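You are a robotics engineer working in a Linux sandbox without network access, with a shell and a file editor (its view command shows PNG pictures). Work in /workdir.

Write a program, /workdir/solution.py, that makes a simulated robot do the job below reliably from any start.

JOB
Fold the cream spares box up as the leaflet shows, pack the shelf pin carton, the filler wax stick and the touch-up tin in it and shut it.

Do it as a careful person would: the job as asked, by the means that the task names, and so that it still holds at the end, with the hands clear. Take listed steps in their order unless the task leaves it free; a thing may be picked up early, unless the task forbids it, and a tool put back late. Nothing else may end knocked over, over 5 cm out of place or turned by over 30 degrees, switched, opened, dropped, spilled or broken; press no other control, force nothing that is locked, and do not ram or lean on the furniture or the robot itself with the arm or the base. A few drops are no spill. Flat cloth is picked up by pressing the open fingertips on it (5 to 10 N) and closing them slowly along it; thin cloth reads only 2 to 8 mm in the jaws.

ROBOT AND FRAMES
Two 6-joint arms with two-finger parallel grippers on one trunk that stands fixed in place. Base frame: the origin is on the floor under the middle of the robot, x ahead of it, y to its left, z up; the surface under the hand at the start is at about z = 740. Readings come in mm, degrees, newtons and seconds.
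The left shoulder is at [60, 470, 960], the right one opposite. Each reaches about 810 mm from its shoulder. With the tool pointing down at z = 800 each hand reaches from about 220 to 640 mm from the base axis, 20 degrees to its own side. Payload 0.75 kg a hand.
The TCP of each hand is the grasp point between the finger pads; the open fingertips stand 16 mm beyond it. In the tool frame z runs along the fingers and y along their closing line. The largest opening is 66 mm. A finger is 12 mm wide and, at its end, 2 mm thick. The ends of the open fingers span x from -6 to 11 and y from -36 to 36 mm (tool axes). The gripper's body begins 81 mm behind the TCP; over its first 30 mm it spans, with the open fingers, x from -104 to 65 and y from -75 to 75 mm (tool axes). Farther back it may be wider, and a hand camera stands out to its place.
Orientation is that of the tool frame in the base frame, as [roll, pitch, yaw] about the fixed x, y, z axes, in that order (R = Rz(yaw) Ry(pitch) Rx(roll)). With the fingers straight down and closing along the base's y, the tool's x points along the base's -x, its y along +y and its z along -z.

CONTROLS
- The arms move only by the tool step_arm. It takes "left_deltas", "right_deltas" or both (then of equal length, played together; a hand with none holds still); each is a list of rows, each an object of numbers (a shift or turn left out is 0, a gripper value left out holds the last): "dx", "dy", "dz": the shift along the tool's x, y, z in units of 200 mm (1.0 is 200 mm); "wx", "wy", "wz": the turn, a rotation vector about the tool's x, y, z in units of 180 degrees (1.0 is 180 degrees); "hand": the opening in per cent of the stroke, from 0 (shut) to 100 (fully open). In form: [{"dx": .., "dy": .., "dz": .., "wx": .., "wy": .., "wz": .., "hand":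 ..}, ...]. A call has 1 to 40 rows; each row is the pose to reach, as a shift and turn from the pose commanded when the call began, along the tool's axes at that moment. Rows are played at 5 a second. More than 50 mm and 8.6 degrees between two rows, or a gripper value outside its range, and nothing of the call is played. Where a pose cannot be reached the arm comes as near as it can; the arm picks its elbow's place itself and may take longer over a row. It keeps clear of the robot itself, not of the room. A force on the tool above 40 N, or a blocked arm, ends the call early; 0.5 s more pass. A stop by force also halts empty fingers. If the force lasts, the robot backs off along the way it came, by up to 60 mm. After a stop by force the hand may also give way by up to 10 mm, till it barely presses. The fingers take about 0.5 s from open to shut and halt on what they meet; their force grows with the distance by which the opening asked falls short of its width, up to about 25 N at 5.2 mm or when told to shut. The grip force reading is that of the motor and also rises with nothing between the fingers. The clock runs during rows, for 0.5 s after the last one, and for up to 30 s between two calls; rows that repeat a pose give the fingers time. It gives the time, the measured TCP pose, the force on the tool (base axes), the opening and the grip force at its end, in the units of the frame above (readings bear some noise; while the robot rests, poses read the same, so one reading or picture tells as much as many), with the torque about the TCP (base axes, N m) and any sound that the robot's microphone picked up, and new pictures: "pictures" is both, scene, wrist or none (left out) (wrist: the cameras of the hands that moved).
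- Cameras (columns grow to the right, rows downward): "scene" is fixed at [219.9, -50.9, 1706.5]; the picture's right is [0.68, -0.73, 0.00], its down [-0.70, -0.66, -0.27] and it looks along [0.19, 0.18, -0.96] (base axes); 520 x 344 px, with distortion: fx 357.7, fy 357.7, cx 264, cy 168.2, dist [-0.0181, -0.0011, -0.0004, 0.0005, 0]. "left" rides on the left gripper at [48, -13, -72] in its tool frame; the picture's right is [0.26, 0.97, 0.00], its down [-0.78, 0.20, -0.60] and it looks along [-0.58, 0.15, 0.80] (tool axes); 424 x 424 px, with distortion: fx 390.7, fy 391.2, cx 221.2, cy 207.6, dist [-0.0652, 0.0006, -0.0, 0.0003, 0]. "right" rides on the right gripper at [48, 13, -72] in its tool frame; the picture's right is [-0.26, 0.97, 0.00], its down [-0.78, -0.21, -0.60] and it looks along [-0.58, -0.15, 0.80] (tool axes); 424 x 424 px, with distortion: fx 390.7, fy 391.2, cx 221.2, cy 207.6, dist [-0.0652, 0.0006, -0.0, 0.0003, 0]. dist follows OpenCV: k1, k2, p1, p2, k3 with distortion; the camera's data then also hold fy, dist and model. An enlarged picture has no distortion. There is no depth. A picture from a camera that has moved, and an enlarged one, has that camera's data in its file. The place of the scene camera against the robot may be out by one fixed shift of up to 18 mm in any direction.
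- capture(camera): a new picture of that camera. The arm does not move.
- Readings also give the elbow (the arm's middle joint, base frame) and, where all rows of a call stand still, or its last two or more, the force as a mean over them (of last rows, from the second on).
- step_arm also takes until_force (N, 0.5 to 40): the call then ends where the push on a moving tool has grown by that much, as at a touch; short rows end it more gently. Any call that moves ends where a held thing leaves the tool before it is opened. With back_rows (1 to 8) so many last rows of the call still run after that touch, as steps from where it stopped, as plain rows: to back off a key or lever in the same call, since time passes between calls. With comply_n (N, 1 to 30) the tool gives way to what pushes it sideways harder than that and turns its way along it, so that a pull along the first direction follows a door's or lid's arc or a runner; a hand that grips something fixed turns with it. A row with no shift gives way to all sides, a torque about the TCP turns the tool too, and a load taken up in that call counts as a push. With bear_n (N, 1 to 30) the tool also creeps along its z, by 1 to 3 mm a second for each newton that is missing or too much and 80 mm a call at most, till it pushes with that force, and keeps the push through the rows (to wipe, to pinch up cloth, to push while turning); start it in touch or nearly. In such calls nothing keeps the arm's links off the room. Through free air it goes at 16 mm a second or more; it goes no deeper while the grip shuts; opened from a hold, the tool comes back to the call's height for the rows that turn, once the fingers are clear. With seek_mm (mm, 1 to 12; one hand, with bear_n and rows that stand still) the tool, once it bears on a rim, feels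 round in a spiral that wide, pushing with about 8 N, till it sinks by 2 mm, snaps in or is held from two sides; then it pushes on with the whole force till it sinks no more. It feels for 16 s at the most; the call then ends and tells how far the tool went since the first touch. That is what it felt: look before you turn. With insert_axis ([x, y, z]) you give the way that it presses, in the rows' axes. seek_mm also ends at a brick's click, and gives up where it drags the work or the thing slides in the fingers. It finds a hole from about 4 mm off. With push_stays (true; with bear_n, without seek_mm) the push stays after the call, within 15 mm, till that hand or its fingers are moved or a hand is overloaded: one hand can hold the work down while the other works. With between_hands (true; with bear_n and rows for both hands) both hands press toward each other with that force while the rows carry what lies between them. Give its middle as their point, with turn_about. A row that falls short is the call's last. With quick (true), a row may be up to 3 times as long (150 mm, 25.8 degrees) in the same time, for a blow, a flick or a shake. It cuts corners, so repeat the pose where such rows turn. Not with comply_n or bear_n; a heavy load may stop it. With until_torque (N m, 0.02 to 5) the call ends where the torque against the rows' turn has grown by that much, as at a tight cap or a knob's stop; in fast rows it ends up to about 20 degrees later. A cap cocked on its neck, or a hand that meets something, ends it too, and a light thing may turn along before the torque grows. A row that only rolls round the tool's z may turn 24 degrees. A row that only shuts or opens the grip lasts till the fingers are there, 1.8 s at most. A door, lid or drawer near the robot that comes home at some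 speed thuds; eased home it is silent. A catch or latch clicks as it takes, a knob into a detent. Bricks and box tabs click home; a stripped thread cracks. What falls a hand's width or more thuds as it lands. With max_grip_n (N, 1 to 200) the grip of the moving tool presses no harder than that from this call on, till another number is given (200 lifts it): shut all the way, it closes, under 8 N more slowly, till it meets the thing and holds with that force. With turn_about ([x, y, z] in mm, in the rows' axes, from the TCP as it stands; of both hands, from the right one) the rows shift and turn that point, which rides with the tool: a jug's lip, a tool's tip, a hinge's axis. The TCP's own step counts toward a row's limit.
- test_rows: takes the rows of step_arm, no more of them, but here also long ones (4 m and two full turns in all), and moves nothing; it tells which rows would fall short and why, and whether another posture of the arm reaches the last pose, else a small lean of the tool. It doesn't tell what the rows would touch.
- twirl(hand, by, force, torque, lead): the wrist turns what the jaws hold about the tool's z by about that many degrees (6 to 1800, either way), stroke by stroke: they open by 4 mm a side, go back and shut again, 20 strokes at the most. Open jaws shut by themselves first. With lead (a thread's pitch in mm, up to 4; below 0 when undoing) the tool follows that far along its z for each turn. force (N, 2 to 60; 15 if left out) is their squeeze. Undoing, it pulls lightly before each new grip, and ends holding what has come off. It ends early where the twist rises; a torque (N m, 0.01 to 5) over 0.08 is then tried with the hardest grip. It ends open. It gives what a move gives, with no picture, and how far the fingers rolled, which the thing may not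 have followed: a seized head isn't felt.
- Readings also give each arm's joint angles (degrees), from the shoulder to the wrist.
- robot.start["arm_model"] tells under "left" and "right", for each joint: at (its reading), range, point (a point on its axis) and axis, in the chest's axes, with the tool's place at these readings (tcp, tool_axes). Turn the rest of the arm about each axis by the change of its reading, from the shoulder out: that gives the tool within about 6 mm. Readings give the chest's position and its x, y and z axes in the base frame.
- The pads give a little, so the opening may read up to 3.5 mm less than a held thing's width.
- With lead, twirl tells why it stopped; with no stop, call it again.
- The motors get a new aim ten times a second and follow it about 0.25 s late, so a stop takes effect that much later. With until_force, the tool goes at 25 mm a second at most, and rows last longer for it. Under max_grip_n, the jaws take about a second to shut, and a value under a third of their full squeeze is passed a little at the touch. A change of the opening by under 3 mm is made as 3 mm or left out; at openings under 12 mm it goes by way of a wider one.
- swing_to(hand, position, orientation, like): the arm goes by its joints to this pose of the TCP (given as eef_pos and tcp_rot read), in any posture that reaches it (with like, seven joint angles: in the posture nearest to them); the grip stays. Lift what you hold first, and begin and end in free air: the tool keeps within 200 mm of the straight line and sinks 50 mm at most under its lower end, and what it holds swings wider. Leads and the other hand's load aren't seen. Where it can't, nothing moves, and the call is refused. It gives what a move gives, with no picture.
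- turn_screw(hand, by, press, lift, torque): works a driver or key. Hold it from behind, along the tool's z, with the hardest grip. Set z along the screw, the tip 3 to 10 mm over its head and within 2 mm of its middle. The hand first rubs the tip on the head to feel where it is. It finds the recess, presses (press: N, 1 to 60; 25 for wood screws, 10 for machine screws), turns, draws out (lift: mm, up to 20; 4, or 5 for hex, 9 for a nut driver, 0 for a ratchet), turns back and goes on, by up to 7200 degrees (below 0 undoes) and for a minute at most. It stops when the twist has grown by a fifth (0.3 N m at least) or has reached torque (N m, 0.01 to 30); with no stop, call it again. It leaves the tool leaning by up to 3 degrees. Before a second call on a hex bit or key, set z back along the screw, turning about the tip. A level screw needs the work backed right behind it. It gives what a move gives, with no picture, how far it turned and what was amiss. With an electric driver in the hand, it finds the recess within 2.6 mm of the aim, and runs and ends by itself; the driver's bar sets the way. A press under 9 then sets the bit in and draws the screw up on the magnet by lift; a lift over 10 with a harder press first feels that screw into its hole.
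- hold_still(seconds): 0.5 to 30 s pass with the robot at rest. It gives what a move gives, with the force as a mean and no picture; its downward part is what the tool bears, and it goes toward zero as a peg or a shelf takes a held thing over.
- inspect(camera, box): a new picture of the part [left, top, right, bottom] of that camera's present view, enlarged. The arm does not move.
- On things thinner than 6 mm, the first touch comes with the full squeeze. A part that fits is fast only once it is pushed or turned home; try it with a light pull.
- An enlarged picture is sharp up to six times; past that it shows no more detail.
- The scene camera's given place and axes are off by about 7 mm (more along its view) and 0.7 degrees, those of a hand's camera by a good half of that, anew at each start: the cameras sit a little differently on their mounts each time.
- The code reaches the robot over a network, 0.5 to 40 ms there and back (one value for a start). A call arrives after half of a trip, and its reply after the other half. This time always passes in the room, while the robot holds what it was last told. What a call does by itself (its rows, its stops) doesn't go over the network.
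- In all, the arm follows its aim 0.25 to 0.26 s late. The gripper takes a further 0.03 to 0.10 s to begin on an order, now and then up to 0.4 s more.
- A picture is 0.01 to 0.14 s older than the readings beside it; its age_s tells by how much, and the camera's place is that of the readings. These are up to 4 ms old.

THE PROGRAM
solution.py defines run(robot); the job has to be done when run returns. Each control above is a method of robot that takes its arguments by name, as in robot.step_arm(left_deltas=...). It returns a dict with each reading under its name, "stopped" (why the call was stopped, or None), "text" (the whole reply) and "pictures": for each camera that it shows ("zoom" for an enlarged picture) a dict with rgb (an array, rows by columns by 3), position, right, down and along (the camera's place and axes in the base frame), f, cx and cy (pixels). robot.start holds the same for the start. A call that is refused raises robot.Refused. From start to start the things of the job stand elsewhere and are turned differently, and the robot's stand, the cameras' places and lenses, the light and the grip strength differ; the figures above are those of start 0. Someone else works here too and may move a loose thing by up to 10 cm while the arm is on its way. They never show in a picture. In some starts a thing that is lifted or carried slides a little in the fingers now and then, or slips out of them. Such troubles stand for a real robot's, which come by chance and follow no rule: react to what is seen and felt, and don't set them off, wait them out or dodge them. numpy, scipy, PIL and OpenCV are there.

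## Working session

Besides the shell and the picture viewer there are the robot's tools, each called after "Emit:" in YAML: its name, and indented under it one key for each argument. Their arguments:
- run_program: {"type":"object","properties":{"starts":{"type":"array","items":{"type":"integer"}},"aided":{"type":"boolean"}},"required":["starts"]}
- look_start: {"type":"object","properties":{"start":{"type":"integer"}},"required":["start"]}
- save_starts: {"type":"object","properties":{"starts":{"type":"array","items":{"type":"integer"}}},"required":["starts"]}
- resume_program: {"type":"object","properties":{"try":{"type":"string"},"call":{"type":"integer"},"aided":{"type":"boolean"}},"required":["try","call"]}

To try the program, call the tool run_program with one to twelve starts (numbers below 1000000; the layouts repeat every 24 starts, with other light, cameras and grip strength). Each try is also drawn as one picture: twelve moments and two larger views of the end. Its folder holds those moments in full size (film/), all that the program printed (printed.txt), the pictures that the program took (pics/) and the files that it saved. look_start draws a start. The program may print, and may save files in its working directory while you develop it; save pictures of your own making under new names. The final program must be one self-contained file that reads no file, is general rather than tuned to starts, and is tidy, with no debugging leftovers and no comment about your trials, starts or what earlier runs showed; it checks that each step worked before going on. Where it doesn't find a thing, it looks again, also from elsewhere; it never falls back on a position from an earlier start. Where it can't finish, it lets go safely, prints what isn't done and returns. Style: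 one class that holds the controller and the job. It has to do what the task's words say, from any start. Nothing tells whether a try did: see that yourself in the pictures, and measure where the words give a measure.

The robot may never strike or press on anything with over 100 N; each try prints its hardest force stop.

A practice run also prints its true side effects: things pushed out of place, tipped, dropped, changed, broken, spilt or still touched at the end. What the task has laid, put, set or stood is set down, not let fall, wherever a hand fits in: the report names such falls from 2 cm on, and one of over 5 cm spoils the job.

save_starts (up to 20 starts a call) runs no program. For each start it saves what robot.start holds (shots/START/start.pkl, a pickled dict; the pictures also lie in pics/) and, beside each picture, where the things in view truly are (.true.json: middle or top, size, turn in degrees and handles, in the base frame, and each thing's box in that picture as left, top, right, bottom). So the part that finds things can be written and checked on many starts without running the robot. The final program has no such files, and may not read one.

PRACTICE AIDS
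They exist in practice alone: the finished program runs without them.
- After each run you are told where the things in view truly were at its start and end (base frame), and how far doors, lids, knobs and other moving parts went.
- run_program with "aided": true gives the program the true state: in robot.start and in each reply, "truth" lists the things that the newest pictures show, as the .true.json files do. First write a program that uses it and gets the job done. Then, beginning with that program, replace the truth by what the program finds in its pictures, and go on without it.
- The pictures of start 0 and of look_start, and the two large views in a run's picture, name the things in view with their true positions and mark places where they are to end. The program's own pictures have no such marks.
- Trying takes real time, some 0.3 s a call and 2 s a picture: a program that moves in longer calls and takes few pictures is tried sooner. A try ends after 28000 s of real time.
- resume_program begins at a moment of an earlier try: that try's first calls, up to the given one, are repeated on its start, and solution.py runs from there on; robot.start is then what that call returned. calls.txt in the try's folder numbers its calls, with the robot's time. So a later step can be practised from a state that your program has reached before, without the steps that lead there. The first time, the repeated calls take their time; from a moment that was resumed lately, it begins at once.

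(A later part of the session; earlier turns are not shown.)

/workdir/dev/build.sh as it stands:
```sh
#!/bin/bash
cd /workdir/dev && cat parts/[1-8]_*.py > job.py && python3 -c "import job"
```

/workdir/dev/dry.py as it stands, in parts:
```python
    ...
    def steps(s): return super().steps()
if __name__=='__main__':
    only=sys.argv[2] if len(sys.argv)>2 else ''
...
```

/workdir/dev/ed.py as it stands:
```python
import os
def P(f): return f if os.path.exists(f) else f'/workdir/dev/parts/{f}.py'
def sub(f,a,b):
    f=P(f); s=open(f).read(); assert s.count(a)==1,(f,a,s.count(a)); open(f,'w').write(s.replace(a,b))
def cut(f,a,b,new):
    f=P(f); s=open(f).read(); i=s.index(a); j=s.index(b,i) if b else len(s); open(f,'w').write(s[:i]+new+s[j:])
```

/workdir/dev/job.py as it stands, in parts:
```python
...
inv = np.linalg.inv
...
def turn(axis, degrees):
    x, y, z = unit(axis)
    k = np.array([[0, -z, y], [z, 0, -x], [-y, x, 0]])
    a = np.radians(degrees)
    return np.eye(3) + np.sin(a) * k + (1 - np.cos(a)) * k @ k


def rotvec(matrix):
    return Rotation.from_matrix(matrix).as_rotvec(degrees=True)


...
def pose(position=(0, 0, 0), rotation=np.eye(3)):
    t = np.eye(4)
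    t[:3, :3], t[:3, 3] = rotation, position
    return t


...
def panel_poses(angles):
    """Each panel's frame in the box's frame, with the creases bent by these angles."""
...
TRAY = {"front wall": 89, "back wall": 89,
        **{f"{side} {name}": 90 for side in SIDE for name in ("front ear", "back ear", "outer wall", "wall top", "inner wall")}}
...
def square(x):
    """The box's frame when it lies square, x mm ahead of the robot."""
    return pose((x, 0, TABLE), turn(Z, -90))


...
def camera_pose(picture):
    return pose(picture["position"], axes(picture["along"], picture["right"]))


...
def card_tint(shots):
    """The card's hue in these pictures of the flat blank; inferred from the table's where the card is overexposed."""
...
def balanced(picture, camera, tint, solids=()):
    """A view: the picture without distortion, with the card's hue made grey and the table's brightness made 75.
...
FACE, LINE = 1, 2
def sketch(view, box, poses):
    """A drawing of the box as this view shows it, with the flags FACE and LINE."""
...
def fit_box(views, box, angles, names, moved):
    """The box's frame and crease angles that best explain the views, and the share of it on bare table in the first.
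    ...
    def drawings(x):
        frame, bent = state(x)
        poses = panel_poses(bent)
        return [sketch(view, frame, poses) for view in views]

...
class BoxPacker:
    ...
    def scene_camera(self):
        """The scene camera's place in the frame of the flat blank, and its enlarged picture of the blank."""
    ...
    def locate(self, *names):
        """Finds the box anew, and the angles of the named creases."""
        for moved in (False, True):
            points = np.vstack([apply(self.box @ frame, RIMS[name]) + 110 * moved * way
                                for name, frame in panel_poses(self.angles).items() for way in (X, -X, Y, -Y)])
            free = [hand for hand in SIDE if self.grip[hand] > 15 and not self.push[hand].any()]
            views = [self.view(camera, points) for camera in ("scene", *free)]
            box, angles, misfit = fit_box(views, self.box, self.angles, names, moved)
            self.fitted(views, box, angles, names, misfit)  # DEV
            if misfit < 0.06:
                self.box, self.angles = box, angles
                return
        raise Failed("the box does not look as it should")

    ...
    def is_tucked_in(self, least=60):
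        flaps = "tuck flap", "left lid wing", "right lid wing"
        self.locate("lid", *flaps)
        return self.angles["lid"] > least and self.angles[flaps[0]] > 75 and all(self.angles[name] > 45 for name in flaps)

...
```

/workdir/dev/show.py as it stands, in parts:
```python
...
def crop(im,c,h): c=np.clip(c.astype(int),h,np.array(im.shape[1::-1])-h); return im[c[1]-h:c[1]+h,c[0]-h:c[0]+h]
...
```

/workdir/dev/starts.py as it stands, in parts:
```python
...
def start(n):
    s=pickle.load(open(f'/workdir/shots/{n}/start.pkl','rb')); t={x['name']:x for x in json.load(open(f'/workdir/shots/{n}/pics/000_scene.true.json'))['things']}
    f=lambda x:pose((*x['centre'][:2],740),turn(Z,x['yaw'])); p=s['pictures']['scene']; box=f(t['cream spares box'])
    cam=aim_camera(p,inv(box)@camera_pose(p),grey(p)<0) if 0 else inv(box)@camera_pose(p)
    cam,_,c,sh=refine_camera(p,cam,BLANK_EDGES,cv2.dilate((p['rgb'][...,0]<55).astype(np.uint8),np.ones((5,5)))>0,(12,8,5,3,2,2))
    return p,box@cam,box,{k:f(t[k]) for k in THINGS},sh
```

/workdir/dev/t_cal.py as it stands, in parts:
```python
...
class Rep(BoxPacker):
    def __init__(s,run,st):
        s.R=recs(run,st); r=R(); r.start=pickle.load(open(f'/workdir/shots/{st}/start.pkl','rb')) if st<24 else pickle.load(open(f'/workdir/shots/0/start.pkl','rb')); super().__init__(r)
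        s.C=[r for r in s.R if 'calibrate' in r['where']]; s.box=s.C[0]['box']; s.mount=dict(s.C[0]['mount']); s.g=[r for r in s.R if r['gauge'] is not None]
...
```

View /workdir/runs/079_start283/film.png

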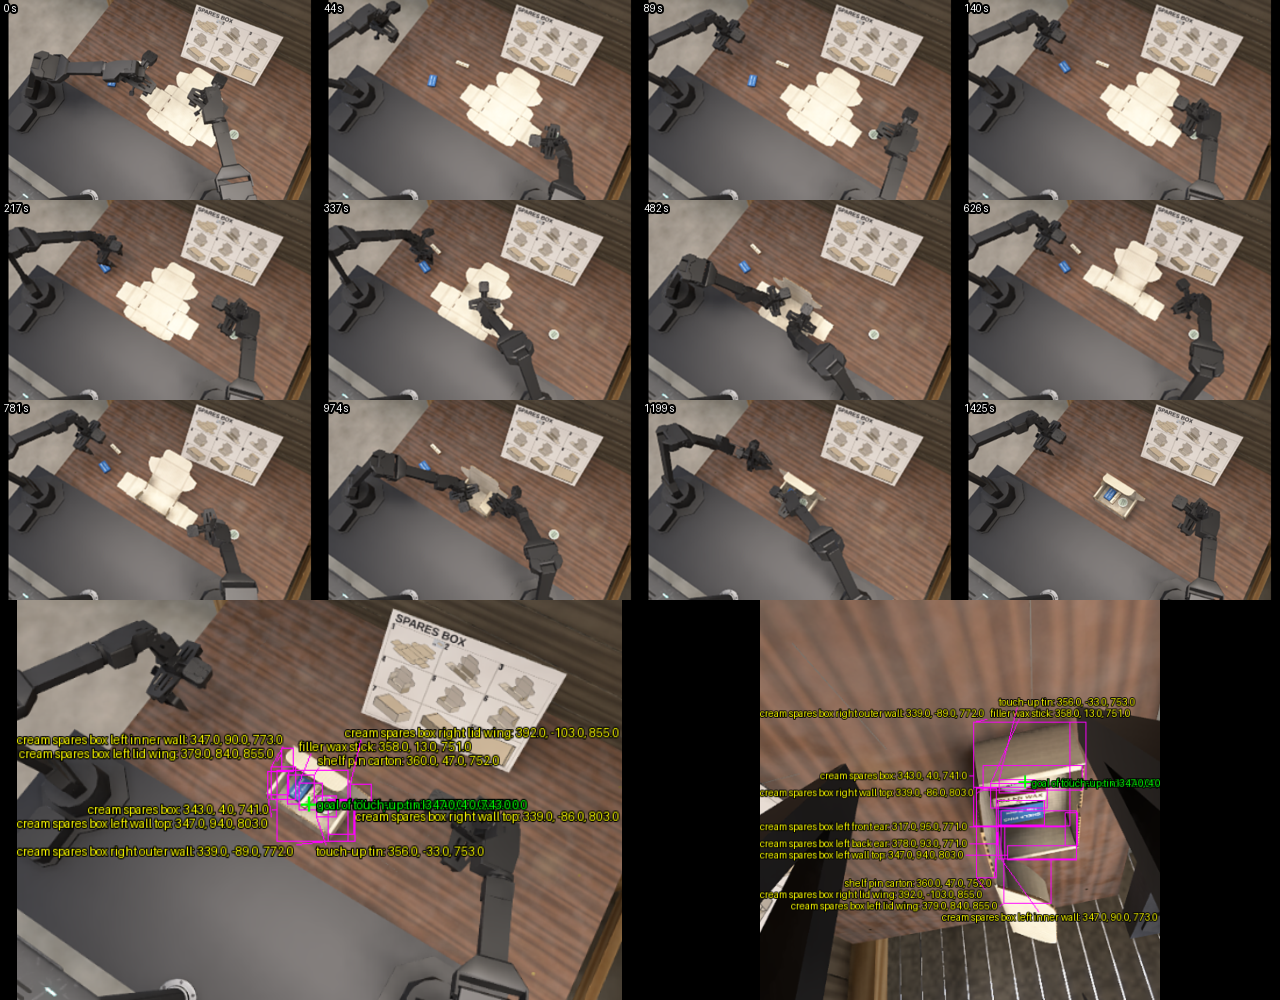

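```bash
cd /workdir && cat dev/parts/3_pictures.py
```

```text
# ---- pictures
def camera_pose(picture):
    return pose(picture["position"], axes(picture["along"], picture["right"]))


def project(picture, camera, points):
    local = apply(inv(camera), points)
    depth = np.maximum(local[..., 2], 1.0)
    x, y = local[..., 0] / depth, local[..., 1] / depth
    if "dist" in picture:
        k1, k2, p1, p2, _ = picture["dist"]
        r = np.minimum(x * x + y * y, 1.5)
        gain = 1 + k1 * r + k2 * r * r
        xy, xx, yy = np.clip([x * y, x * x, y * y], -1.5, 1.5)
        x, y = x * gain + 2 * p1 * xy + p2 * (r + 2 * xx), y * gain + p1 * (r + 2 * yy) + 2 * p2 * xy
    return np.stack([picture["f"] * x + picture["cx"], picture.get("fy", picture["f"]) * y + picture["cy"]], -1)


def sample(image, pixels, **options):
    return map_coordinates(image, [pixels[..., 1], pixels[..., 0]], **{"order": 1, "mode": "nearest", **options})


def grey(picture, blur=0.8):
    return cv2.GaussianBlur(picture["rgb"][..., 1].astype(np.float32), (0, 0), blur)


def split_level(values):
    """Otsu's threshold, and the contrast between its two classes."""
    level, _ = cv2.threshold(values.astype(np.uint8).reshape(-1, 1), 0, 255, cv2.THRESH_OTSU)
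    bright = values > level + 1
    if bright.all() or not bright.any():
        return level, 0.0
    return level, values[bright].mean() - values[~bright].mean()


def find_edges(picture, image, camera, edges, reach, least, hidden=None):
    """For each edge sample: the nearest strong bright-to-dark step, its normal and whether there is one."""
    at = project(picture, camera, edges[:, 0])
    along = project(picture, camera, edges[:, 0] + 0.2 * edges[:, 1]) - at
    normal = np.c_[-along[:, 1], along[:, 0]] / (norm(along, axis=1)[:, None] + 1e-9)
    normal *= np.sign(((project(picture, camera, edges[:, 0] + 0.2 * edges[:, 2]) - at) * normal).sum(1))[:, None]
    offsets = np.arange(-reach - 1.5, reach + 1.51, 0.5)
    lines = at[:, None] + offsets[None, :, None] * normal[:, None]
    values = sample(image, lines)
    drop, offsets = values[:, :-2] - values[:, 2:], offsets[1:-1]
    hidden = np.zeros(image.shape, np.uint8) if hidden is None else hidden.astype(np.uint8)
    usable = np.where(sample(hidden, lines, order=0, mode="constant", cval=1)[:, 1:-1] > 0, 0, drop)
    row = np.arange(len(edges))
    k = np.clip((usable * (1 - 0.5 * abs(offsets) / (reach + 1))).argmax(1), 2, len(offsets) - 3)
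    k += np.stack([drop[row, k - 1], drop[row, k], drop[row, k + 1]], 1).argmax(1) - 1
    a, b, c = drop[row, k - 1], drop[row, k], drop[row, k + 1]
    shift = offsets[k] + 0.5 * np.clip(0.5 * (a - c) / (a - 2 * b + c - 1e-6), -1, 1)
    inside = (at > 3).all(1) & (at < np.array(image.shape[::-1]) - 4).all(1)
    return at + shift[:, None] * normal, normal, inside & (usable[row, k] > least) & (b >= a) & (b >= c)


def refine_camera(picture, camera, hidden, reaches):
    """The camera's pose fitted to the flat blank's edges, and its information matrix if enough of them agree."""
    image, edges = grey(picture), BLANK_EDGES
    _, contrast = split_level(image[~hidden])
    for reach in reaches:
        target, normal, ok = find_edges(picture, image, camera, edges, reach, 0.12 * contrast, hidden)
        if ok.sum() < 20:
            return camera, None

        def misfit(c):
            return ((project(picture, c, edges[ok, 0]) - target[ok]) * normal[ok]).sum(1)

        for i in range(4):
            error = misfit(camera)
            slope = np.stack([(misfit(nudge(camera, 0.01 * e)) - error) / 0.01 for e in np.eye(6)], 1)
            weight = 1 / (1 + (error / max(reach / (3 + 2 * i), 0.4)) ** 2)
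            information = slope.T @ (slope * weight[:, None])
            camera = nudge(camera, -np.linalg.solve(information + 0.02 * np.eye(6), slope.T @ (weight * error)))
    agree = abs(error) < 1
    return camera, information if agree.sum() > 100 and agree.mean() > 0.85 else None


def aim_camera(picture, camera, hidden):
    """The camera turned so that the flat blank's shape covers what is bright in the picture."""
    image = grey(picture)
    level, _ = split_level(image[~hidden])
    seen = np.where(hidden, 0, np.where(image > level, 1, -1)).astype(np.float32)
    seen = cv2.resize(seen, None, fx=0.25, fy=0.25, interpolation=cv2.INTER_AREA)
    margin, best = 24, -np.inf
    outline = edge_samples([OUTLINE], CARD)[:, 0]
    for _ in range(2):
        for rolled in [nudge(camera, vec(0, 0, 0, 0, 0, roll)) for roll in (-6, -3, 0, 3, 6)]:
            shape = -np.ones(np.add(seen.shape, 2 * margin), np.float32)
            pixels = np.clip(project(picture, rolled, outline) / 4 + margin, -2000, 2000)
            cv2.fillPoly(shape, [pixels.round().astype(np.int32)], 1)
            _, score, _, at = cv2.minMaxLoc(cv2.matchTemplate(shape, seen, cv2.TM_CCORR))
            if score > best:
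                pan, tilt = np.degrees(4 * (np.array(at) - margin) / picture["f"])
                best, camera = score, nudge(rolled, vec(0, 0, 0, -tilt, pan, 0))
    return camera


def top_view(picture, camera, frame, low, high, step):
    """The picture laid out on the xy plane of frame: rows run along its y, columns along its x."""
    x, y = np.meshgrid(np.arange(low[0], high[0], step), np.arange(low[1], high[1], step))
    pixels = project(picture, camera, apply(frame, np.stack([x, y, 0 * x], -1))).astype(np.float32)
    return cv2.remap(picture["rgb"], pixels[..., 0], pixels[..., 1], cv2.INTER_LINEAR)


def ramp(values, low, high):
    return np.clip((values - low) / (high - low), 0, 1)


def card_tint(shots):
    """The card's hue in these pictures of the flat blank; inferred from the table's where the card is overexposed."""
    seen = np.vstack([top_view(picture, camera, pose(), (-240, -60), (240, 280), 4).reshape(-1, 3)
                      for picture, camera in shots])
    seen = seen[seen.min(1) > 12]
    hue, bright = seen / seen[:, 1:2], seen[:, 1] > split_level(seen[:, 1])[0]
    if (seen[bright].max(1) > 252).mean() < 0.5:
        return np.median(hue[bright & (seen.max(1) <= 252)], 0)
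    return np.median(hue[~bright & (hue[:, 0] > np.percentile(hue[~bright, 0], 25))], 0) / (1.22, 1, 0.94)


def balanced(picture, camera, tint, solids=()):
    """A view: the picture without distortion, with the card's hue made grey and the table's brightness made 75.

    It tells how much each pixel looks like wood, orange wax or card, but not where the solids (points) cover it.
    """
    lens = np.array([[picture["f"], 0, picture["cx"]], [0, picture.get("fy", picture["f"]), picture["cy"]], [0, 0, 1.0]])
    rgb = cv2.undistort(picture["rgb"], lens, np.array(picture.get("dist", np.zeros(5)), float))
    burnt = (rgb[..., :2].max(2) > 252) & (rgb[..., 1] > 205)
    rgb = np.where(burnt[..., None], rgb[..., 1:2], rgb / tint)
    rgb = cv2.GaussianBlur(rgb.astype(np.float32), (0, 0), 1.0)
    table = rgb[rgb[..., 0] > 1.1 * rgb[..., 1] + 2, 1]
    rgb *= 75 / np.median(table) if len(table) > 2000 else 1
    view = {key: picture[key] for key in ("f", "fy", "cx", "cy") if key in picture}
    r, g, b = cv2.split(rgb + 1)
    uncovered = np.ones_like(g)
    for points in solids:
        cv2.fillConvexPoly(uncovered, cv2.convexHull(project(view, camera, points).astype(np.int32)), 0)
    uncovered = cv2.erode(uncovered, np.ones((9, 9)))
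    brown, yellow = ramp((r - g) / np.clip(g, 35, 110), 0.06, 0.12) * ramp(r / g, 1.04, 1.07), ramp(b / g, 0.82, 0.72)
    return {**view, "rgb": rgb, "lens": lens, "camera": camera, "uncovered": uncovered,
            "wood": brown * (1 - yellow) * uncovered, "orange": brown * yellow * uncovered,
            "card": (1 - brown) * ramp(g, 50, 75) * ramp(b / g, 1.08, 1.04) * uncovered}


def contours(view):
    """Thin lines along the steps in brightness, from 0 to 1 by their strength."""
    level = np.log(view["rgb"][..., 1] + 40)
    dx, dy = cv2.Sobel(level, -1, 1, 0), cv2.Sobel(level, -1, 0, 1)
    lines = cv2.Canny((1000 * dx).astype(np.int16), (1000 * dy).astype(np.int16), 1, 1, L2gradient=True) > 0
    return lines * ramp(cv2.magnitude(dx, dy), 0.08, 0.4) * view["uncovered"]


FACE, LINE = 1, 2


def sketch(view, box, poses):
    """A drawing of the box as this view shows it, with the flags FACE and LINE."""
    frames = inv(view["camera"]) @ box @ np.array(list(poses.values()))
    rims = [apply(frame, RIMS[name]) for name, frame in zip(poses, frames)]
    distance = (frames[:, :3, 2] * frames[:, :3, 3]).sum(1)
    toward = -np.sign(distance)[:, None] * frames[:, :3, 2]
    height, firsts = np.vstack(rims) @ toward.T + abs(distance), np.cumsum([0, *map(len, rims[:-1])])
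    may_hide = (np.maximum.reduceat(height, firsts) > 1.5) & (np.minimum.reduceat(height, firsts).T < -1.5)
    drawing, left = np.zeros(view["wood"].shape, np.uint8), np.ones(len(rims))
    for _ in rims:
        i = (may_hide @ left - 100 * left).argmin()
        left[i] = 0
        if rims[i][:, 2].max() > 10:
            faces = [(rims[i] + side * CARD / 2 * toward[i]) @ view["lens"].T for side in (-1, 1)]
            back, front = [(16 * p[:, :2] / np.maximum(p[:, 2:], 10)).astype(np.int32) for p in faces]
            cv2.polylines(drawing, [back], True, LINE, 2, shift=4)
            cv2.fillPoly(drawing, [front], FACE, shift=4)
            cv2.polylines(drawing, [front], True, FACE | LINE, 2, shift=4)
    return drawing


def total(image, mask):
    return cv2.mean(image, mask)[0] * cv2.countNonZero(mask)


def climb(score, x, steps):
    """Pattern search for the highest score, along single parameters and along pairs of them."""
    singles = list(np.eye(len(x)))
    pairs = [a + sign * b for a, b in combinations(singles, 2) for sign in (1, -1)]
    best = score(x)
    for step, way, sign in product(steps, singles + pairs + singles, (1, -1)):
        while (value := score(x + sign * step * way)) > best:
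            best, x = value, x + sign * step * way
    return x


def fit_box(views, box, angles, names, moved):
    """The box's frame and crease angles that best explain the views, and the share of it on bare table in the first.

    The named creases are searched over their whole range, and so is the frame if the box may have been moved.
    """
    locked = all(angles[side + " outer wall"] > 80 for side in SIDE)
    sagging = [wall for wall in ("back wall", "front wall") if angles[wall] > 20 and not locked]
    free = list(dict.fromkeys([*names, *sagging] + ["lid"] * int(angles["back wall"] > 70)))
    stiffness = np.r_[1, 1, 1, [0.2 if name in names else 10 for name in free]]
    gear = [1 / 3 if name == "back wall" else 1 / 2 if name == "lid" or "outer" in name else 1 for name in free]
    evidence = [(0.6 * view["card"] - view["wood"], 8 * contours(view)) for view in views]

    def state(x):
        bent = {**angles, **{name: angles[name] + change for name, change in zip(free, x[3:] * gear)}}
        return box @ pose((x[0], x[1], 0), turn(Z, x[2] / 2.5)), {**bent, "lid": min(bent["lid"], 92)}

    def drawings(x):
        frame, bent = state(x)
        poses = panel_poses(bent)
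        return [sketch(view, frame, poses) for view in views]

    def score(x):
        return sum(total(faces, drawing & FACE) + total(lines, drawing & LINE)
                   for (faces, lines), drawing in zip(evidence, drawings(x))) - stiffness @ abs(x)

    x = np.zeros(3 + len(free))
    if moved:
        x = max((np.r_[shift, x[3:]] for shift in lattice((-100, -100, -100), (100, 100, 100), 25)), key=score)
        x[:3] = climb(lambda shift: score(np.r_[shift, x[3:]]), x[:3], (12, 6, 3))
    for steps in ((8, 4, 2), (2, 1, 0.5)):
        for i, name in enumerate(names):
            scan = np.arange((-24 - angles[name]) / gear[i], (130 - angles[name]) / gear[i], 2)
            x = max([x] + [np.r_[x[:3 + i], change, x[4 + i:]] for change in scan], key=score)
        x = climb(score, x, steps)
    wood, card = [views[0][kind][drawings(x)[0] == FACE].sum() for kind in ("wood", "card")]
    return *state(x), (wood + 50) / (wood + card + 50)


def thing_colour(view, colour, boxed):
    """How much each pixel looks like a thing of this colour; on the cream floor of the box, cream shows by its print."""
    r, g, b = cv2.split(view["rgb"] + 1)
    blue = cv2.morphologyEx(ramp((b - r) / (g + 10), 0.35, 0.85), cv2.MORPH_CLOSE, np.ones((7, 7)))
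    green = ramp(r / g, 0.96, 0.92) * ramp(b / g, 1.16, 1.1) * ramp(g, 40, 60)
    cream = view["card"] * ramp(g, 80, 110)
    if boxed:
        printed = ramp(g / cv2.morphologyEx(g, cv2.MORPH_CLOSE, np.ones((11, 11))), 0.8, 0.6)
        cream = ramp(cv2.blur(printed * (1 - cv2.dilate(np.maximum(blue, green), np.ones((13, 13)))), (15, 15)), 0, 0.25)
    return {"blue": blue, "green": green, "cream": np.maximum(cream * (1 - blue) * (1 - green), view["orange"])}[colour]


def match_thing(view, name, frame, half, hidden=None):
    """A thing's frame within half of frame's origin, and how well it matches; without hidden, it is sought in the box."""
    size, _, colour = THINGS[name]
    own = thing_colour(view, colour, hidden is None)
    evidence, unsure = np.dstack([own, 1 - own]), 0.35
    if hidden is not None:
        arms = unsure * (1 - view["wood"]) * ramp(view["rgb"].max(2), 85, 70)
        evidence = np.dstack([np.maximum(own, arms), np.maximum(view["wood"], arms) - own])
        evidence[hidden] = unsure
    step, reach = 1.5, 32
    level, corner = frame @ pose(size[2] * (0.6 if colour == "blue" else 0.95) * Z), np.add(half, step * reach)
    flat = unsure + top_view({**view, "rgb": evidence - unsure}, view["camera"], level, -corner, corner, step)
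    own, ground = cv2.split(cv2.GaussianBlur(flat.astype(np.float32), (0, 0), 1.3))
    grid = np.stack(np.meshgrid(*[step * np.arange(-reach, reach + 1)] * 2), -1)
    best, place = -np.inf, frame
    for yaw in [0] if is_round(name) else range(0, 180, 2):
        if is_round(name):
            outside = norm(grid, axis=-1) - size[0] / 2 + 1.5
        else:
            outside = (abs(grid @ turn(Z, yaw)[:2, :2]) - size[:2] / 2).max(-1)
        inner, outer = [cv2.matchTemplate(image, (shape / shape.sum()).astype(np.float32), cv2.TM_CCORR)
                        for image, shape in ((own, ramp(outside, 0, -2)), (ground, ramp(abs(outside - 7), 7, 4)))]
        _, score, _, at = cv2.minMaxLoc(inner ** 2 * outer)
        if score > best:
            best, place = score, frame @ pose((*(step * np.array(at) - half), 0), turn(Z, yaw))
    return place, best
```

```bash
cd /workdir && ls runs/079_start283/pics | grep png | sort -n | tail -36 | head -12 | tr '\n' ' '; sed -n '905,950p' runs/079_start283/calls.txt | cut -c1-90; cat dev/mont.py; python3 dev/mont.py 079_start283 4 0.6 918 923 934 936 937 939
```

```text
927_right.png 934_zoom.png 936_right.png 937_zoom.png 939_right.png 950_zoom.png 952_left.png 954_right.png 961_zoom.png 963_right.png 964_zoom.png 966_right.png 905 1318.1 s step_arm
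906 1319.0 s step_arm
907 1320.5 s step_arm
908 1321.8 s step_arm
909 1322.5 s step_arm
910 1323.2 s step_arm
911 1324.0 s step_arm
912 1324.7 s step_arm
913 1327.6 s step_arm
914 1328.8 s swing_to
915 1328.8 s inspect
916 1329.8 s hold_still
917 1329.9 s capture
918 1330.9 s hold_still
919 1330.9 s capture
920 1334.2 s swing_to
921 1335.9 s step_arm
922 1337.2 s step_arm
923 1338.5 s step_arm
924 1339.2 s step_arm
925 1340.9 s step_arm
926 1340.9 s inspect
927 1341.9 s hold_still
928 1341.9 s capture
929 1342.8 s inspect
930 1343.8 s hold_still
931 1343.8 s capture
932 1348.2 s step_arm
933 1349.2 s step_arm
934 1350.7 s step_arm
935 1352.0 s step_arm
936 1352.7 s step_arm
937 1353.4 s step_arm
938 1354.1 s step_arm
939 1354.8 s step_arm
940 1357.7 s step_arm
941 1359.0 s swing_to
942 1359.0 s inspect
943 1360.0 s hold_still
944 1360.0 s capture
945 1361.0 s hold_still
946 1361.0 s capture
947 1364.2 s swing_to
948 1366.0 s step_arm
949 1367.3 s step_arm
950 1368.6 s step_arm
import sys,glob
from PIL import Image,ImageDraw
# mont.py run cols scale [ids...]  -> tmp/a.png
run=sorted(glob.glob(f'/workdir/runs/{sys.argv[1]}*'))[-1]; cols=int(sys.argv[2]); sc=float(sys.argv[3])
fs=sorted(f for f in glob.glob(run+'/pics/*.png') if '/000_' not in f)
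if len(sys.argv)>4:
    sel=[]
    for a in sys.argv[4:]:
        if ':' in a: sel+=fs[slice(*[int(x) if x else None for x in a.split(':')])]
        else: sel+=[f for f in fs if f.split('/')[-1].startswith(a.zfill(3)+'_')]
    fs=sel
ims=[Image.open(f).convert('RGB') for f in fs]
w=int(max(i.width for i in ims)*sc); h=int(max(i.height for i in ims)*sc)
W=Image.new('RGB',(w*cols,h*((len(ims)+cols-1)//cols)))
for k,(f,i) in enumerate(zip(fs,ims)):
    if i.width==i.height: i=i.rotate(180)
    i=i.point(lambda v:int(255*(v/255)**0.75))
    i=i.resize((int(i.width*sc),int(i.height*sc)),Image.LANCZOS); ImageDraw.Draw(i).text((3,3),f.split('/')[-1][:-4],fill=(0,255,0))
    W.paste(i,((k%cols)*w,(k//cols)*h))
W.save('/workdir/tmp/a.png'); print(run,len(ims),W.size)
/workdir/runs/079_start283 6 (1248, 508)
```

View /workdir/tmp/a.png

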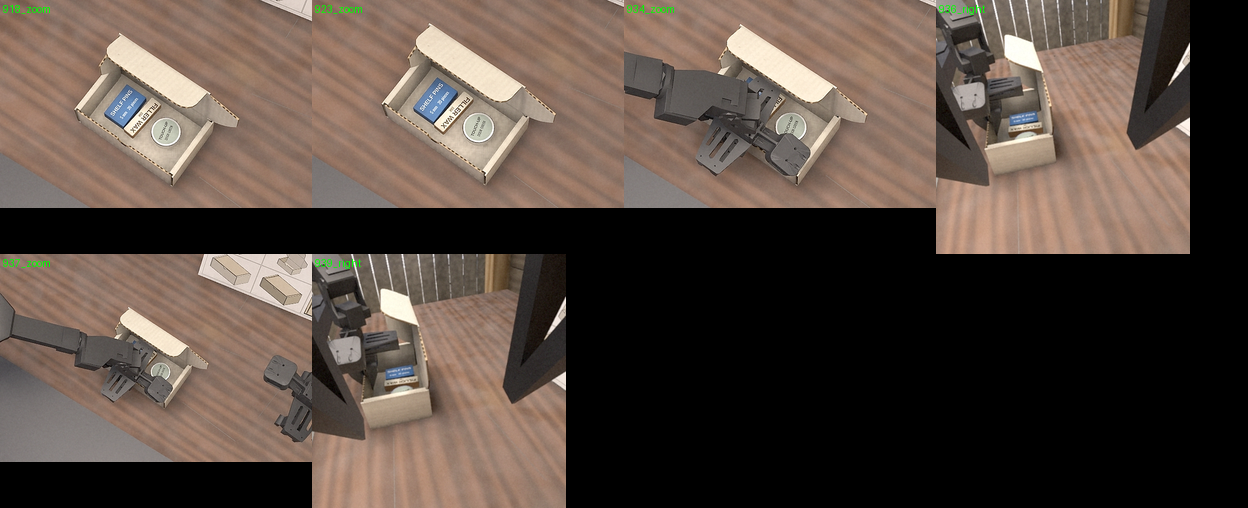

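```bash
cd /workdir/dev && ls ../runs/079_start283 ../runs/079_start283/pics | head -20 | tr '\n' ' '; cat ../runs/079_start283/pics/934_zoom.json; cat > t_mis.py <<'EOF'
import json,glob,sys,pickle
from PIL import Image
from job import *
def load(f):
    d=json.load(open(f[:-4]+'.json')); d['rgb']=np.array(Image.open(f).convert('RGB')); d.setdefault('f',d.get('fx')); return d
class R: pass
def setup(run):
    fs=sorted(glob.glob(f'/workdir/runs/{run}/pics/*.png'),key=lambda f:int(f.split('/')[-1].split('_')[0]))
    r=R(); r.start=pickle.load(open('/workdir/shots/0/start.pkl','rb')); s=BoxPacker(r)
    sc=[f for f in fs if f.endswith('scene.png') and '/000_' not in f][1]; z=[f for f in fs[fs.index(sc):] if 'zoom' in f][0]
    q=[load(sc),load(z)]; s.look=lambda *a:q.pop(0)
    cam,p=s.scene_camera(); b=camera_pose(p)@inv(cam); b=pose((*b[:2,3],740),turn(Z,rotvec(b[:3,:3])[2]))
    s.scene_fix=b@cam@inv(camera_pose(p)); s.tint['scene']=card_tint([(p,cam)]); return s,fs
if __name__=='__main__':
    s,fs=setup(sys.argv[1]); print(s.tint); out=[]
    box=square(345); a={**s.angles,**TRAY,'tuck flap':62,'left lid wing':90}
    for i,n in enumerate(sys.argv[2:]):
        p=load([f for f in fs if f'/{n}_' in f][0]); v=balanced(p,s.scene_fix@camera_pose(p),s.tint['scene'])
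        box,a,m=fit_box([v],box,a,('tuck flap',) if i==0 else (),i==0); d=sketch(v,box,panel_poses(a))
        print(n,m,v['wood'][d==FACE].sum(),v['card'][d==FACE].sum(),(d==FACE).sum(),box[:2,3])
        out.append(np.vstack([p['rgb'],(np.dstack([v['wood']*255,v['card']*160,(d&LINE)*120])).astype(np.uint8)]))
    Image.fromarray(np.hstack(out)).save('/workdir/tmp/a.png')
EOF
python3 t_mis.py 079_start283 923 934
```

```text
../runs/079_start283: calls.txt film film.png pics printed.txt solution.py  ../runs/079_start283/pics: 000_left.json 000_left.png 000_right.json 000_right.png 000_scene.json 000_scene.png 004_scene.json 004_scene.png 005_zoom.json 005_zoom.png 008_left.json {"position": [15.1, -246.2, 2062.5], "right": [0.5164, -0.8564, 0.0], "down": [-0.8133, -0.4904, -0.3131], "along": [0.2681, 0.1617, -0.9497], "f": 1487.1, "cx": 274.5, "cy": 185.2, "age_s": 0.06}{'scene': array([1.08444444, 1.        , 0.88317757])}
923 0.051353827 1382.9688 26470.867 31789 [355.5  -4.5]
934 0.07900486 1315.6602 15920.113 31665 [354.00526071  -4.37448324]
```

View /workdir/tmp/a.png

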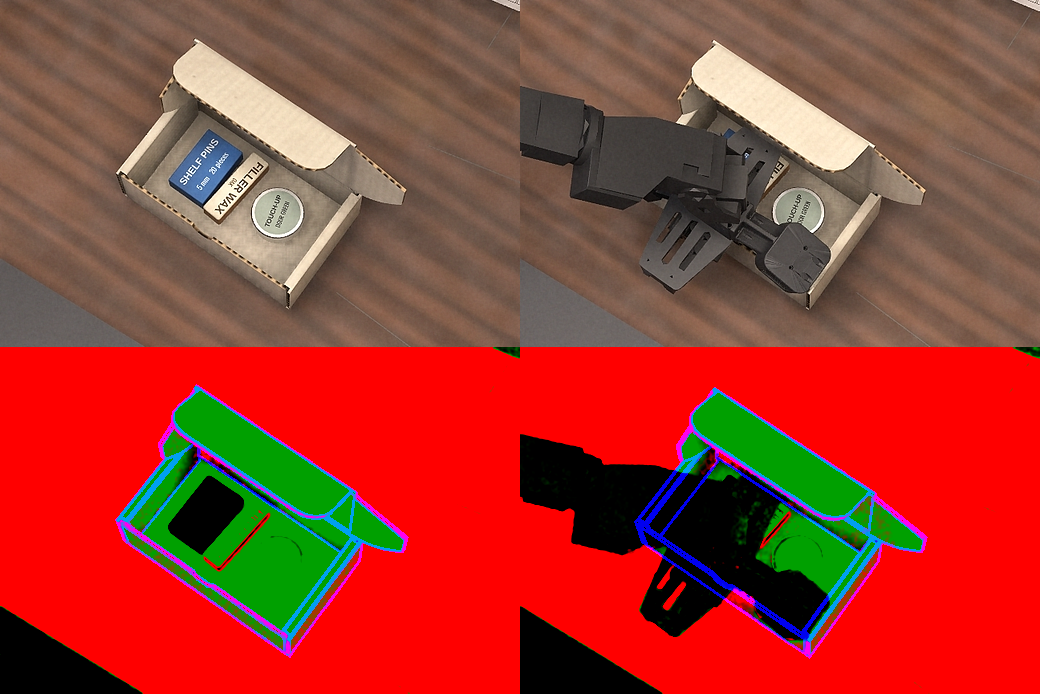

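```bash
cd /workdir/dev && cat > t_mis2.py <<'EOF'
import glob,pickle
from job import *
from multiprocessing import Pool
def one(d):
    out=[]
    for f in sorted(glob.glob(d+'/rec*.pkl')):
        for r in pickle.load(open(f,'rb')):
            if r['cam']!='scene' or not r['tag'] or r['tag'][0]!='locate' or r['gauge'] is None: continue
            p=r['pic']; v=balanced(p,r['scene_fix']@camera_pose(p),r['tint']['scene']); row=[r['step']]
            for sh in ((0,0,0),(8,0,0),(0,8,0),(15,15,0)):
                m=sketch(v,r['gauge']@r['raw_box']@pose(sh),panel_poses({**r['angles'],**r['known']}))==FACE
                w,c,ws=v['wood'][m].sum(),v['card'][m].sum(),(v['wood'][m]>.99).sum()
                row+=[(w+50)/(w+c+50),(ws+50)/(ws+c+50)]
            out.append(row)
    return d,np.array(out)
np.set_printoptions(precision=3,suppress=True,linewidth=200)
for d,o in Pool(6).map(one,sorted(glob.glob('/workdir/runs/05[479]_*'))):
    if len(o): print(d[14:],len(o),'true max',o[:,1:3].max(0),'off 8/8/21 median old',np.median(o[:,3::2],0),'new',np.median(o[:,4::2],0))
EOF
python3 t_mis2.py 2>&1 | head -40
sed -i "s/print(n,m,v\['wood'\]\[d==FACE\].sum()/print(n,m,(v['wood'][d==FACE]>.99).sum(),v['wood'][d==FACE].sum()/" t_mis.py; python3 t_mis.py 079_start283 923 934
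```

```text
057_start10 67 true max [0.043 0.02 ] off 8/8/21 median old [0.021 0.032 0.087] new [0.016 0.024 0.081]
057_start13 67 true max [0.02  0.008] off 8/8/21 median old [0.014 0.027 0.077] new [0.011 0.023 0.072]
057_start2 68 true max [0.032 0.013] off 8/8/21 median old [0.025 0.032 0.109] new [0.017 0.026 0.101]
057_start3 76 true max [0.028 0.013] off 8/8/21 median old [0.022 0.032 0.102] new [0.016 0.027 0.096]
057_start4 75 true max [1. 1.] off 8/8/21 median old [0.026 0.044 0.131] new [0.02  0.037 0.123]
057_start6 68 true max [0.009 0.006] off 8/8/21 median old [0.016 0.023 0.08 ] new [0.012 0.02  0.074]
057_start7 68 true max [0.011 0.008] off 8/8/21 median old [0.017 0.028 0.092] new [0.014 0.024 0.086]
057_start8 56 true max [0.011 0.007] off 8/8/21 median old [0.019 0.024 0.08 ] new [0.015 0.019 0.073]
059_start1 70 true max [0.01  0.005] off 8/8/21 median old [0.021 0.042 0.118] new [0.016 0.038 0.112]
059_start11 71 true max [0.005 0.004] off 8/8/21 median old [0.013 0.022 0.079] new [0.01  0.018 0.072]
059_start15 70 true max [0.032 0.008] off 8/8/21 median old [0.024 0.034 0.114] new [0.017 0.029 0.105]
059_start16 67 true max [0.024 0.013] off 8/8/21 median old [0.021 0.033 0.095] new [0.016 0.028 0.089]
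059_start17 68 true max [0.008 0.004] off 8/8/21 median old [0.019 0.031 0.104] new [0.014 0.027 0.097]
059_start18 70 true max [0.018 0.012] off 8/8/21 median old [0.018 0.03  0.106] new [0.013 0.025 0.099]
059_start19 72 true max [0.026 0.008] off 8/8/21 median old [0.021 0.033 0.11 ] new [0.016 0.026 0.103]
059_start21 69 true max [0.02 0.01] off 8/8/21 median old [0.017 0.026 0.083] new [0.013 0.021 0.076]
059_start22 68 true max [0.016 0.01 ] off 8/8/21 median old [0.018 0.027 0.089] new [0.014 0.023 0.084]
059_start23 69 true max [0.029 0.017] off 8/8/21 median old [0.018 0.033 0.095] new [0.013 0.026 0.088]
059_start29 70 true max [0.008 0.005] off 8/8/21 median old [0.016 0.028 0.087] new [0.012 0.024 0.08 ]
059_start33 70 true max [0.012 0.008] off 8/8/21 median old [0.016 0.029 0.089] new [0.013 0.025 0.084]
{'scene': array([1.08444444, 1.        , 0.88317757])}
923 0.051353827 218 1382.9688 26470.867 31789 [355.5  -4.5]
934 0.07900486 214 1315.6602 15920.113 31665 [354.00526071  -4.37448324]
```

```bash
cd /workdir/dev && python3 - <<'EOF'
from ed import *
sub('3_pictures','''    wood, card = [views[0][kind][drawings(x)[0] == FACE].sum() for kind in ("wood", "card")]
''','''    faces = drawings(x)[0] == FACE
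    wood, card = (views[0]["wood"][faces] > 0.99).sum(), views[0]["card"][faces].sum()
''')
sub('5_sight','''        for moved in (False, True):
''','''        for moved, tolerance in ((False, 0.05), (True, 0.12)):
''')
sub('5_sight','if misfit < 0.06:','if misfit < tolerance:')
EOF
./build.sh && python3 t_mis.py 079_start283 923 934; python3 - <<'EOF'
import glob
from PIL import Image,ImageDraw
ds=sorted(glob.glob('/workdir/runs/079_*')); W=Image.new('RGB',(1320,880))
for k,d in enumerate(ds):
    fs=sorted(glob.glob(d+'/pics/*zoom.png'),key=lambda f:int(f.split('/')[-1].split('_')[0]))
    for j,f in enumerate((fs[-14 if '283' not in d else -20],fs[-1])):
        i=Image.open(f).convert('RGB'); i=i.crop((88,0,432,344)).resize((220,220),Image.LANCZOS); ImageDraw.Draw(i).text((3,3),d[-3:],fill=(0,255,0)); W.paste(i,((k%3)*440+j*220,k//3*220))
W.save('/workdir/tmp/a.png')
EOF
```

```text
{'scene': array([1.08444444, 1.        , 0.88317757])}
923 0.010022862902931272 218 1382.9688 26470.867 31789 [355.5  -4.5]
934 0.016312293136619076 214 1315.6602 15920.113 31665 [354.00526071  -4.37448324]
```

View /workdir/tmp/a.png

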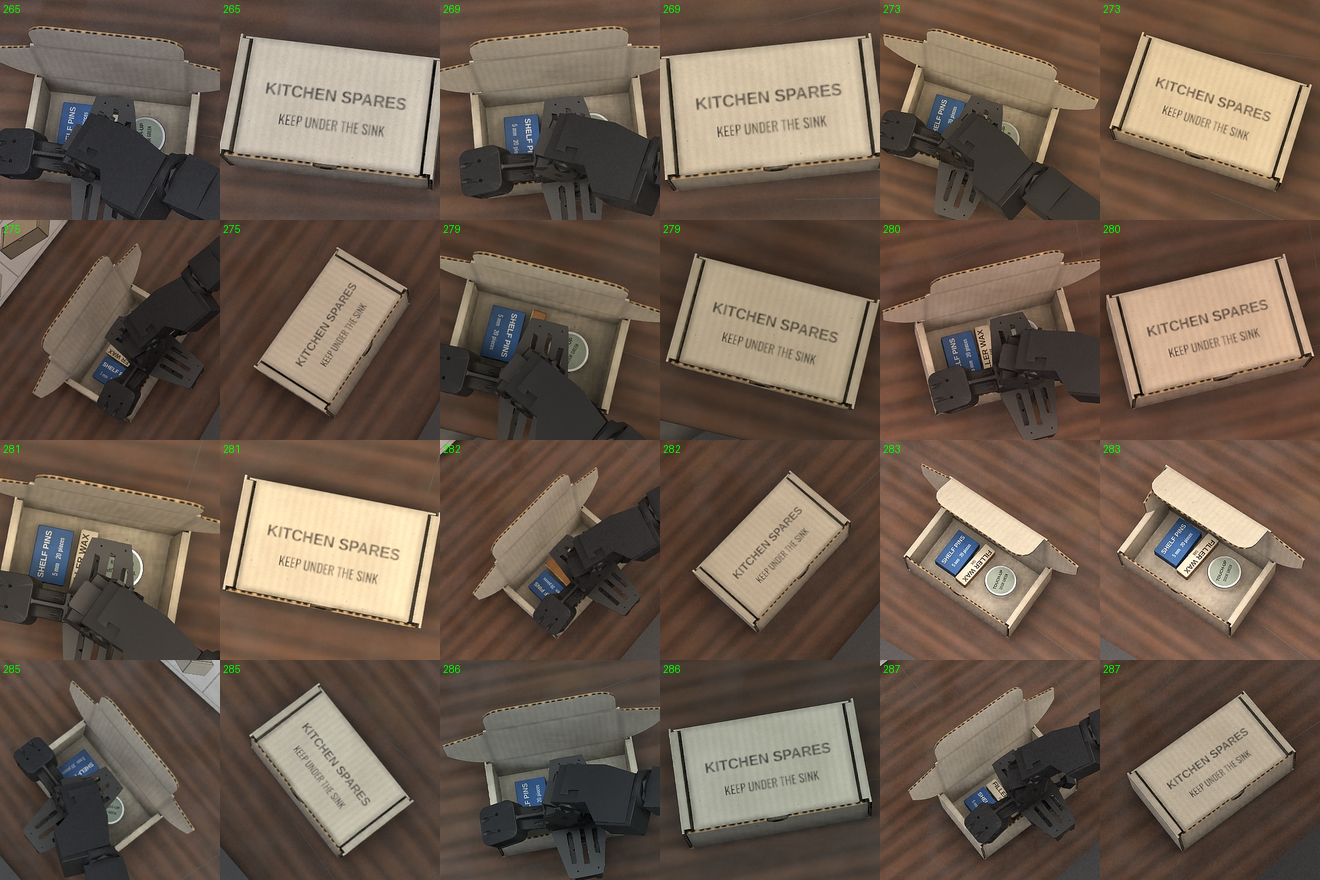

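```bash
cd /workdir/dev && cat > packed.py <<'EOF'
import glob,sys
from PIL import Image,ImageDraw
ds=sorted(glob.glob(f'/workdir/runs/{sys.argv[1]}_*')); W=Image.new('RGB',(1200,800))
for k,d in enumerate(ds):
    fs=sorted(glob.glob(d+'/pics/*zoom.png'),key=lambda f:int(f.split('/')[-1].split('_')[0]))
    for j,f in enumerate((fs[-15],fs[-1])):
        i=Image.open(f).convert('RGB'); i=i.crop((88,0,432,344)).resize((200,200),Image.LANCZOS); ImageDraw.Draw(i).text((3,3),d.split('start')[-1],fill=(0,255,0)); W.paste(i,((k%3)*400+j*200,k//3*200))
W.save('/workdir/tmp/a.png')
EOF
python3 packed.py 079; cat parts/6_things.py
```

```text
    # ---- moving the things
    def room(self, hand, tip, opening, obstacles):
        """How much a fingertip pose and the way down to it have to spare, in mm or degrees, in each respect."""
        body, fingers = apply(tip, GRIPPER_BODY), apply(tip, finger_points(opening, range(0, 60, 3)))
        tcp, (x, _, z) = self.box @ tip @ inv(TIP), apply(self.box, np.vstack([body, fingers])).T
        joints, reach = solve(hand, tcp), stretch(hand, tcp)
        gaps = [obstacles.query(np.vstack([points, points + 50 * Z]), distance_upper_bound=25)[0].min() - margin
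                for points, margin in ((body, 10), (fingers, 2.5))]
        return np.r_[585 - reach, reach - 190, joints - JOINT_LOW - 5, JOINT_HIGH - joints - 5, joints[4] - 15,
                     np.maximum(x - 182, z - 840).min(),
                     (max(self.far, tcp[0, 3] + 40) + 0.7 * (z - TABLE) - x).min(), 3 * min(gaps)]

    def plan_transfer(self, name, places, slants):
        """The hand, its hold on the thing, its opening and the place that leave the most room, if any will do."""
        others = [other for other in self.things if other != name and norm(self.thing(other)[:2, 3]) > 100]
        cloud = np.vstack([apply(frame, panel_points(panel)) for panel, frame in panel_poses(self.angles).items()]
                          + [apply(self.thing(other), thing_points(other)) for other in others])
        obstacles, width = cKDTree(cloud[cloud[:, 2] > CARD]), THINGS[name][0][1]
        least, best = np.inf, None
        for hand, heading, (tilt, cant), slack in product(SIDE, range(0, 360, 30 if is_round(name) else 180), slants, (24, 10)):
            opening = min(width + slack, 66)
            hold = standing((2.5 if cant else 4) * Z, point(heading, 90 - tilt, 180) @ turn(X, cant), opening)
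            taking = np.r_[self.room(hand, self.thing(name) @ hold, opening, obstacles), slack - 8, 20 - abs(cant),
                           5 * (13 - hold[2, 3])]
            for place in places if taking.min() > 0 else []:
                place = place @ pose(rotation=turn(Z, -heading))
                room = np.r_[taking, self.room(hand, place @ hold, width + 4, obstacles)]
                cost = np.exp(-room / 10).sum() + norm((place - self.thing(name))[:3, 3]) / 1000
                if room.min() > 0 and cost < least:
                    least, best = cost, (hand, hold, opening, place)
        return best

    def has_stayed(self, name, hand):
        """Looks at a thing with the hand's camera, and tells whether it is about where it was last seen."""
        seen = self.things[name]
        if not self.spot_thing(name, hand, seen[:, 3], 130):
            self.withdraw(hand)
            self.find_thing(name)
            return False
        now = self.things[name]
        self.things[name] = now = pose(now[:3, 3], seen[:3, :3] if is_round(name) else
                                       axes(Z, now[:3, 0] * np.sign(now[:3, 0] @ seen[:3, 0])))
        return abs(apply(now - seen, [30 * X, -30 * X])).max() < 12

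    def transfer(self, name, places, slants):
        """Takes a thing to the handiest of these places, if there is a way to."""
        for _ in range(4):
            plan = self.plan_transfer(name, places, slants)
            if plan is None:
                return False
            hand, hold, opening, place = plan
            self.hover(hand, self.thing(name) @ hold @ pose(20 * X), 80)
            if self.has_stayed(name, hand):
                self.move(hand, pose(60 * Z) @ self.thing(name) @ hold, pose(25 * Z) @ self.thing(name) @ hold)
                if self.has_stayed(name, hand):
                    self.carry(name, hand, self.thing(name) @ hold, opening, place @ hold)
                    self.things[name] = self.box @ place
                    return True
            self.withdraw(hand)
        raise Failed(f"the {name} was not where it had been seen")

    def carry(self, name, hand, start, opening, end):
        """Grips a thing gently at one fingertip pose and sets it down at another; on trouble it is put back."""
        width = THINGS[name][0][1]
        self.move(hand, self.at(hand), pose(24 * Z) @ start, grip=opening)
        self.move(hand, start, speed=40)
        self.move(hand, start, start, start, grip=0, max_grip_n=8)
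        if abs(self.opening(hand) - width) > 7:
            raise Failed(f"the fingers missed the {name}")
        self.load[hand] = width
        lift = pose((80 if max(self.angles.values()) > 10 else 28) * Z)
        try:
            self.move(hand, lift @ start, speed=100)
            self.travel(hand, self.gate(hand, lift @ end) if norm(end[:2, 3]) < 100 else lift @ end)
            self.move(hand, lift @ end, pose(8 * Z) @ end, speed=110)
            self.move(hand, pose(-Z) @ end, speed=20)
        except Failed:
            if self.opening(hand) > width - 8:
                self.hover(hand, start, (lift @ start)[2, 3])
                self.move(hand, start, speed=40)
            raise
        finally:
            self.load[hand] = 0.0
        self.shift(hand, grip=width + 4, max_grip_n=200)
        self.shift(hand, 20 * Z, speed=50)

    def work_area(self):
        """The outlines that the blank will cover on its way, each with the margin to be kept round it."""
        def hull(*frames):
            return cv2.convexHull(np.vstack([OUTLINE @ f[:2, :2].T + f[:2, 3] for f in frames]).astype(np.float32))

        return [(hull(square(FLAT_X), square(FRONT_X)), 45)] + [
            (hull(blend(self.box, square(FLAT_X), share)), 0) for share in np.linspace(0.2, 1, 5)]

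    def space_at(self, name, frame):
        """How far a thing at this frame is from being in the way."""
        corners = cv2.convexHull(apply(frame, thing_points(name))[:, :2].astype(np.float32))[:, 0]
        return min(-cv2.pointPolygonTest(outline, corner.tolist(), True) - margin
                   for outline, margin in self.work_area() for corner in corners)

    def set_aside(self, name):
        side, places = "left" if self.things[name][1, 3] > 0 else "right", []
        others = [frame[:3, 3] for other, frame in self.things.items() if other != name]
        for spot in self.free_spots(lattice((330, 300, TABLE), (530, 420, TABLE), 40) * vec(1, -SIDE[side], 1)):
            frames = [pose(spot, turn(Z, yaw) @ axes(Z, spot - shoulder(side))) for yaw in (-90, 90)]
            if self.space_at(name, frames[0]) > 15 and all(norm(spot - o) > 100 for o in others):
                places += [inv(self.box) @ frame for frame in frames]
        return self.transfer(name, places, list(product((-40, -20, 0, 20, 40), (-15, 0, 15))))

    def is_clear(self, name):
        self.locate()
        for other in THINGS:
            if other == name or other not in self.things:
                self.find_thing(other)
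        return self.space_at(name, self.things[name]) > 0

    def pack(self, name):
        """A thing that cannot go straight in is first laid handier, or the tray is drawn away from it."""
        place = pose((THINGS[name][1], 4, CARD), turn(Z, 90))
        if not (self.transfer(name, [place], [(18, 0)]) or self.set_aside(name)):
            hand = "right" if self.thing(name)[0, 3] < 0 else "left"
            self.carry_tray(hand, square(TRAY_X) @ pose(45 * SIDE[hand] * X))

    def is_packed(self, name):
        self.locate()
        view = self.view("scene", apply(self.box, RIMS["base"]))
        place, score = match_thing(view, name, self.box @ pose(CARD * Z), (70, 36))
        self.matched(name, "box", place, score)  # DEV
        return score > (0.06 if norm(self.thing(name)[:2, 3]) < 70 else 0.13)
```

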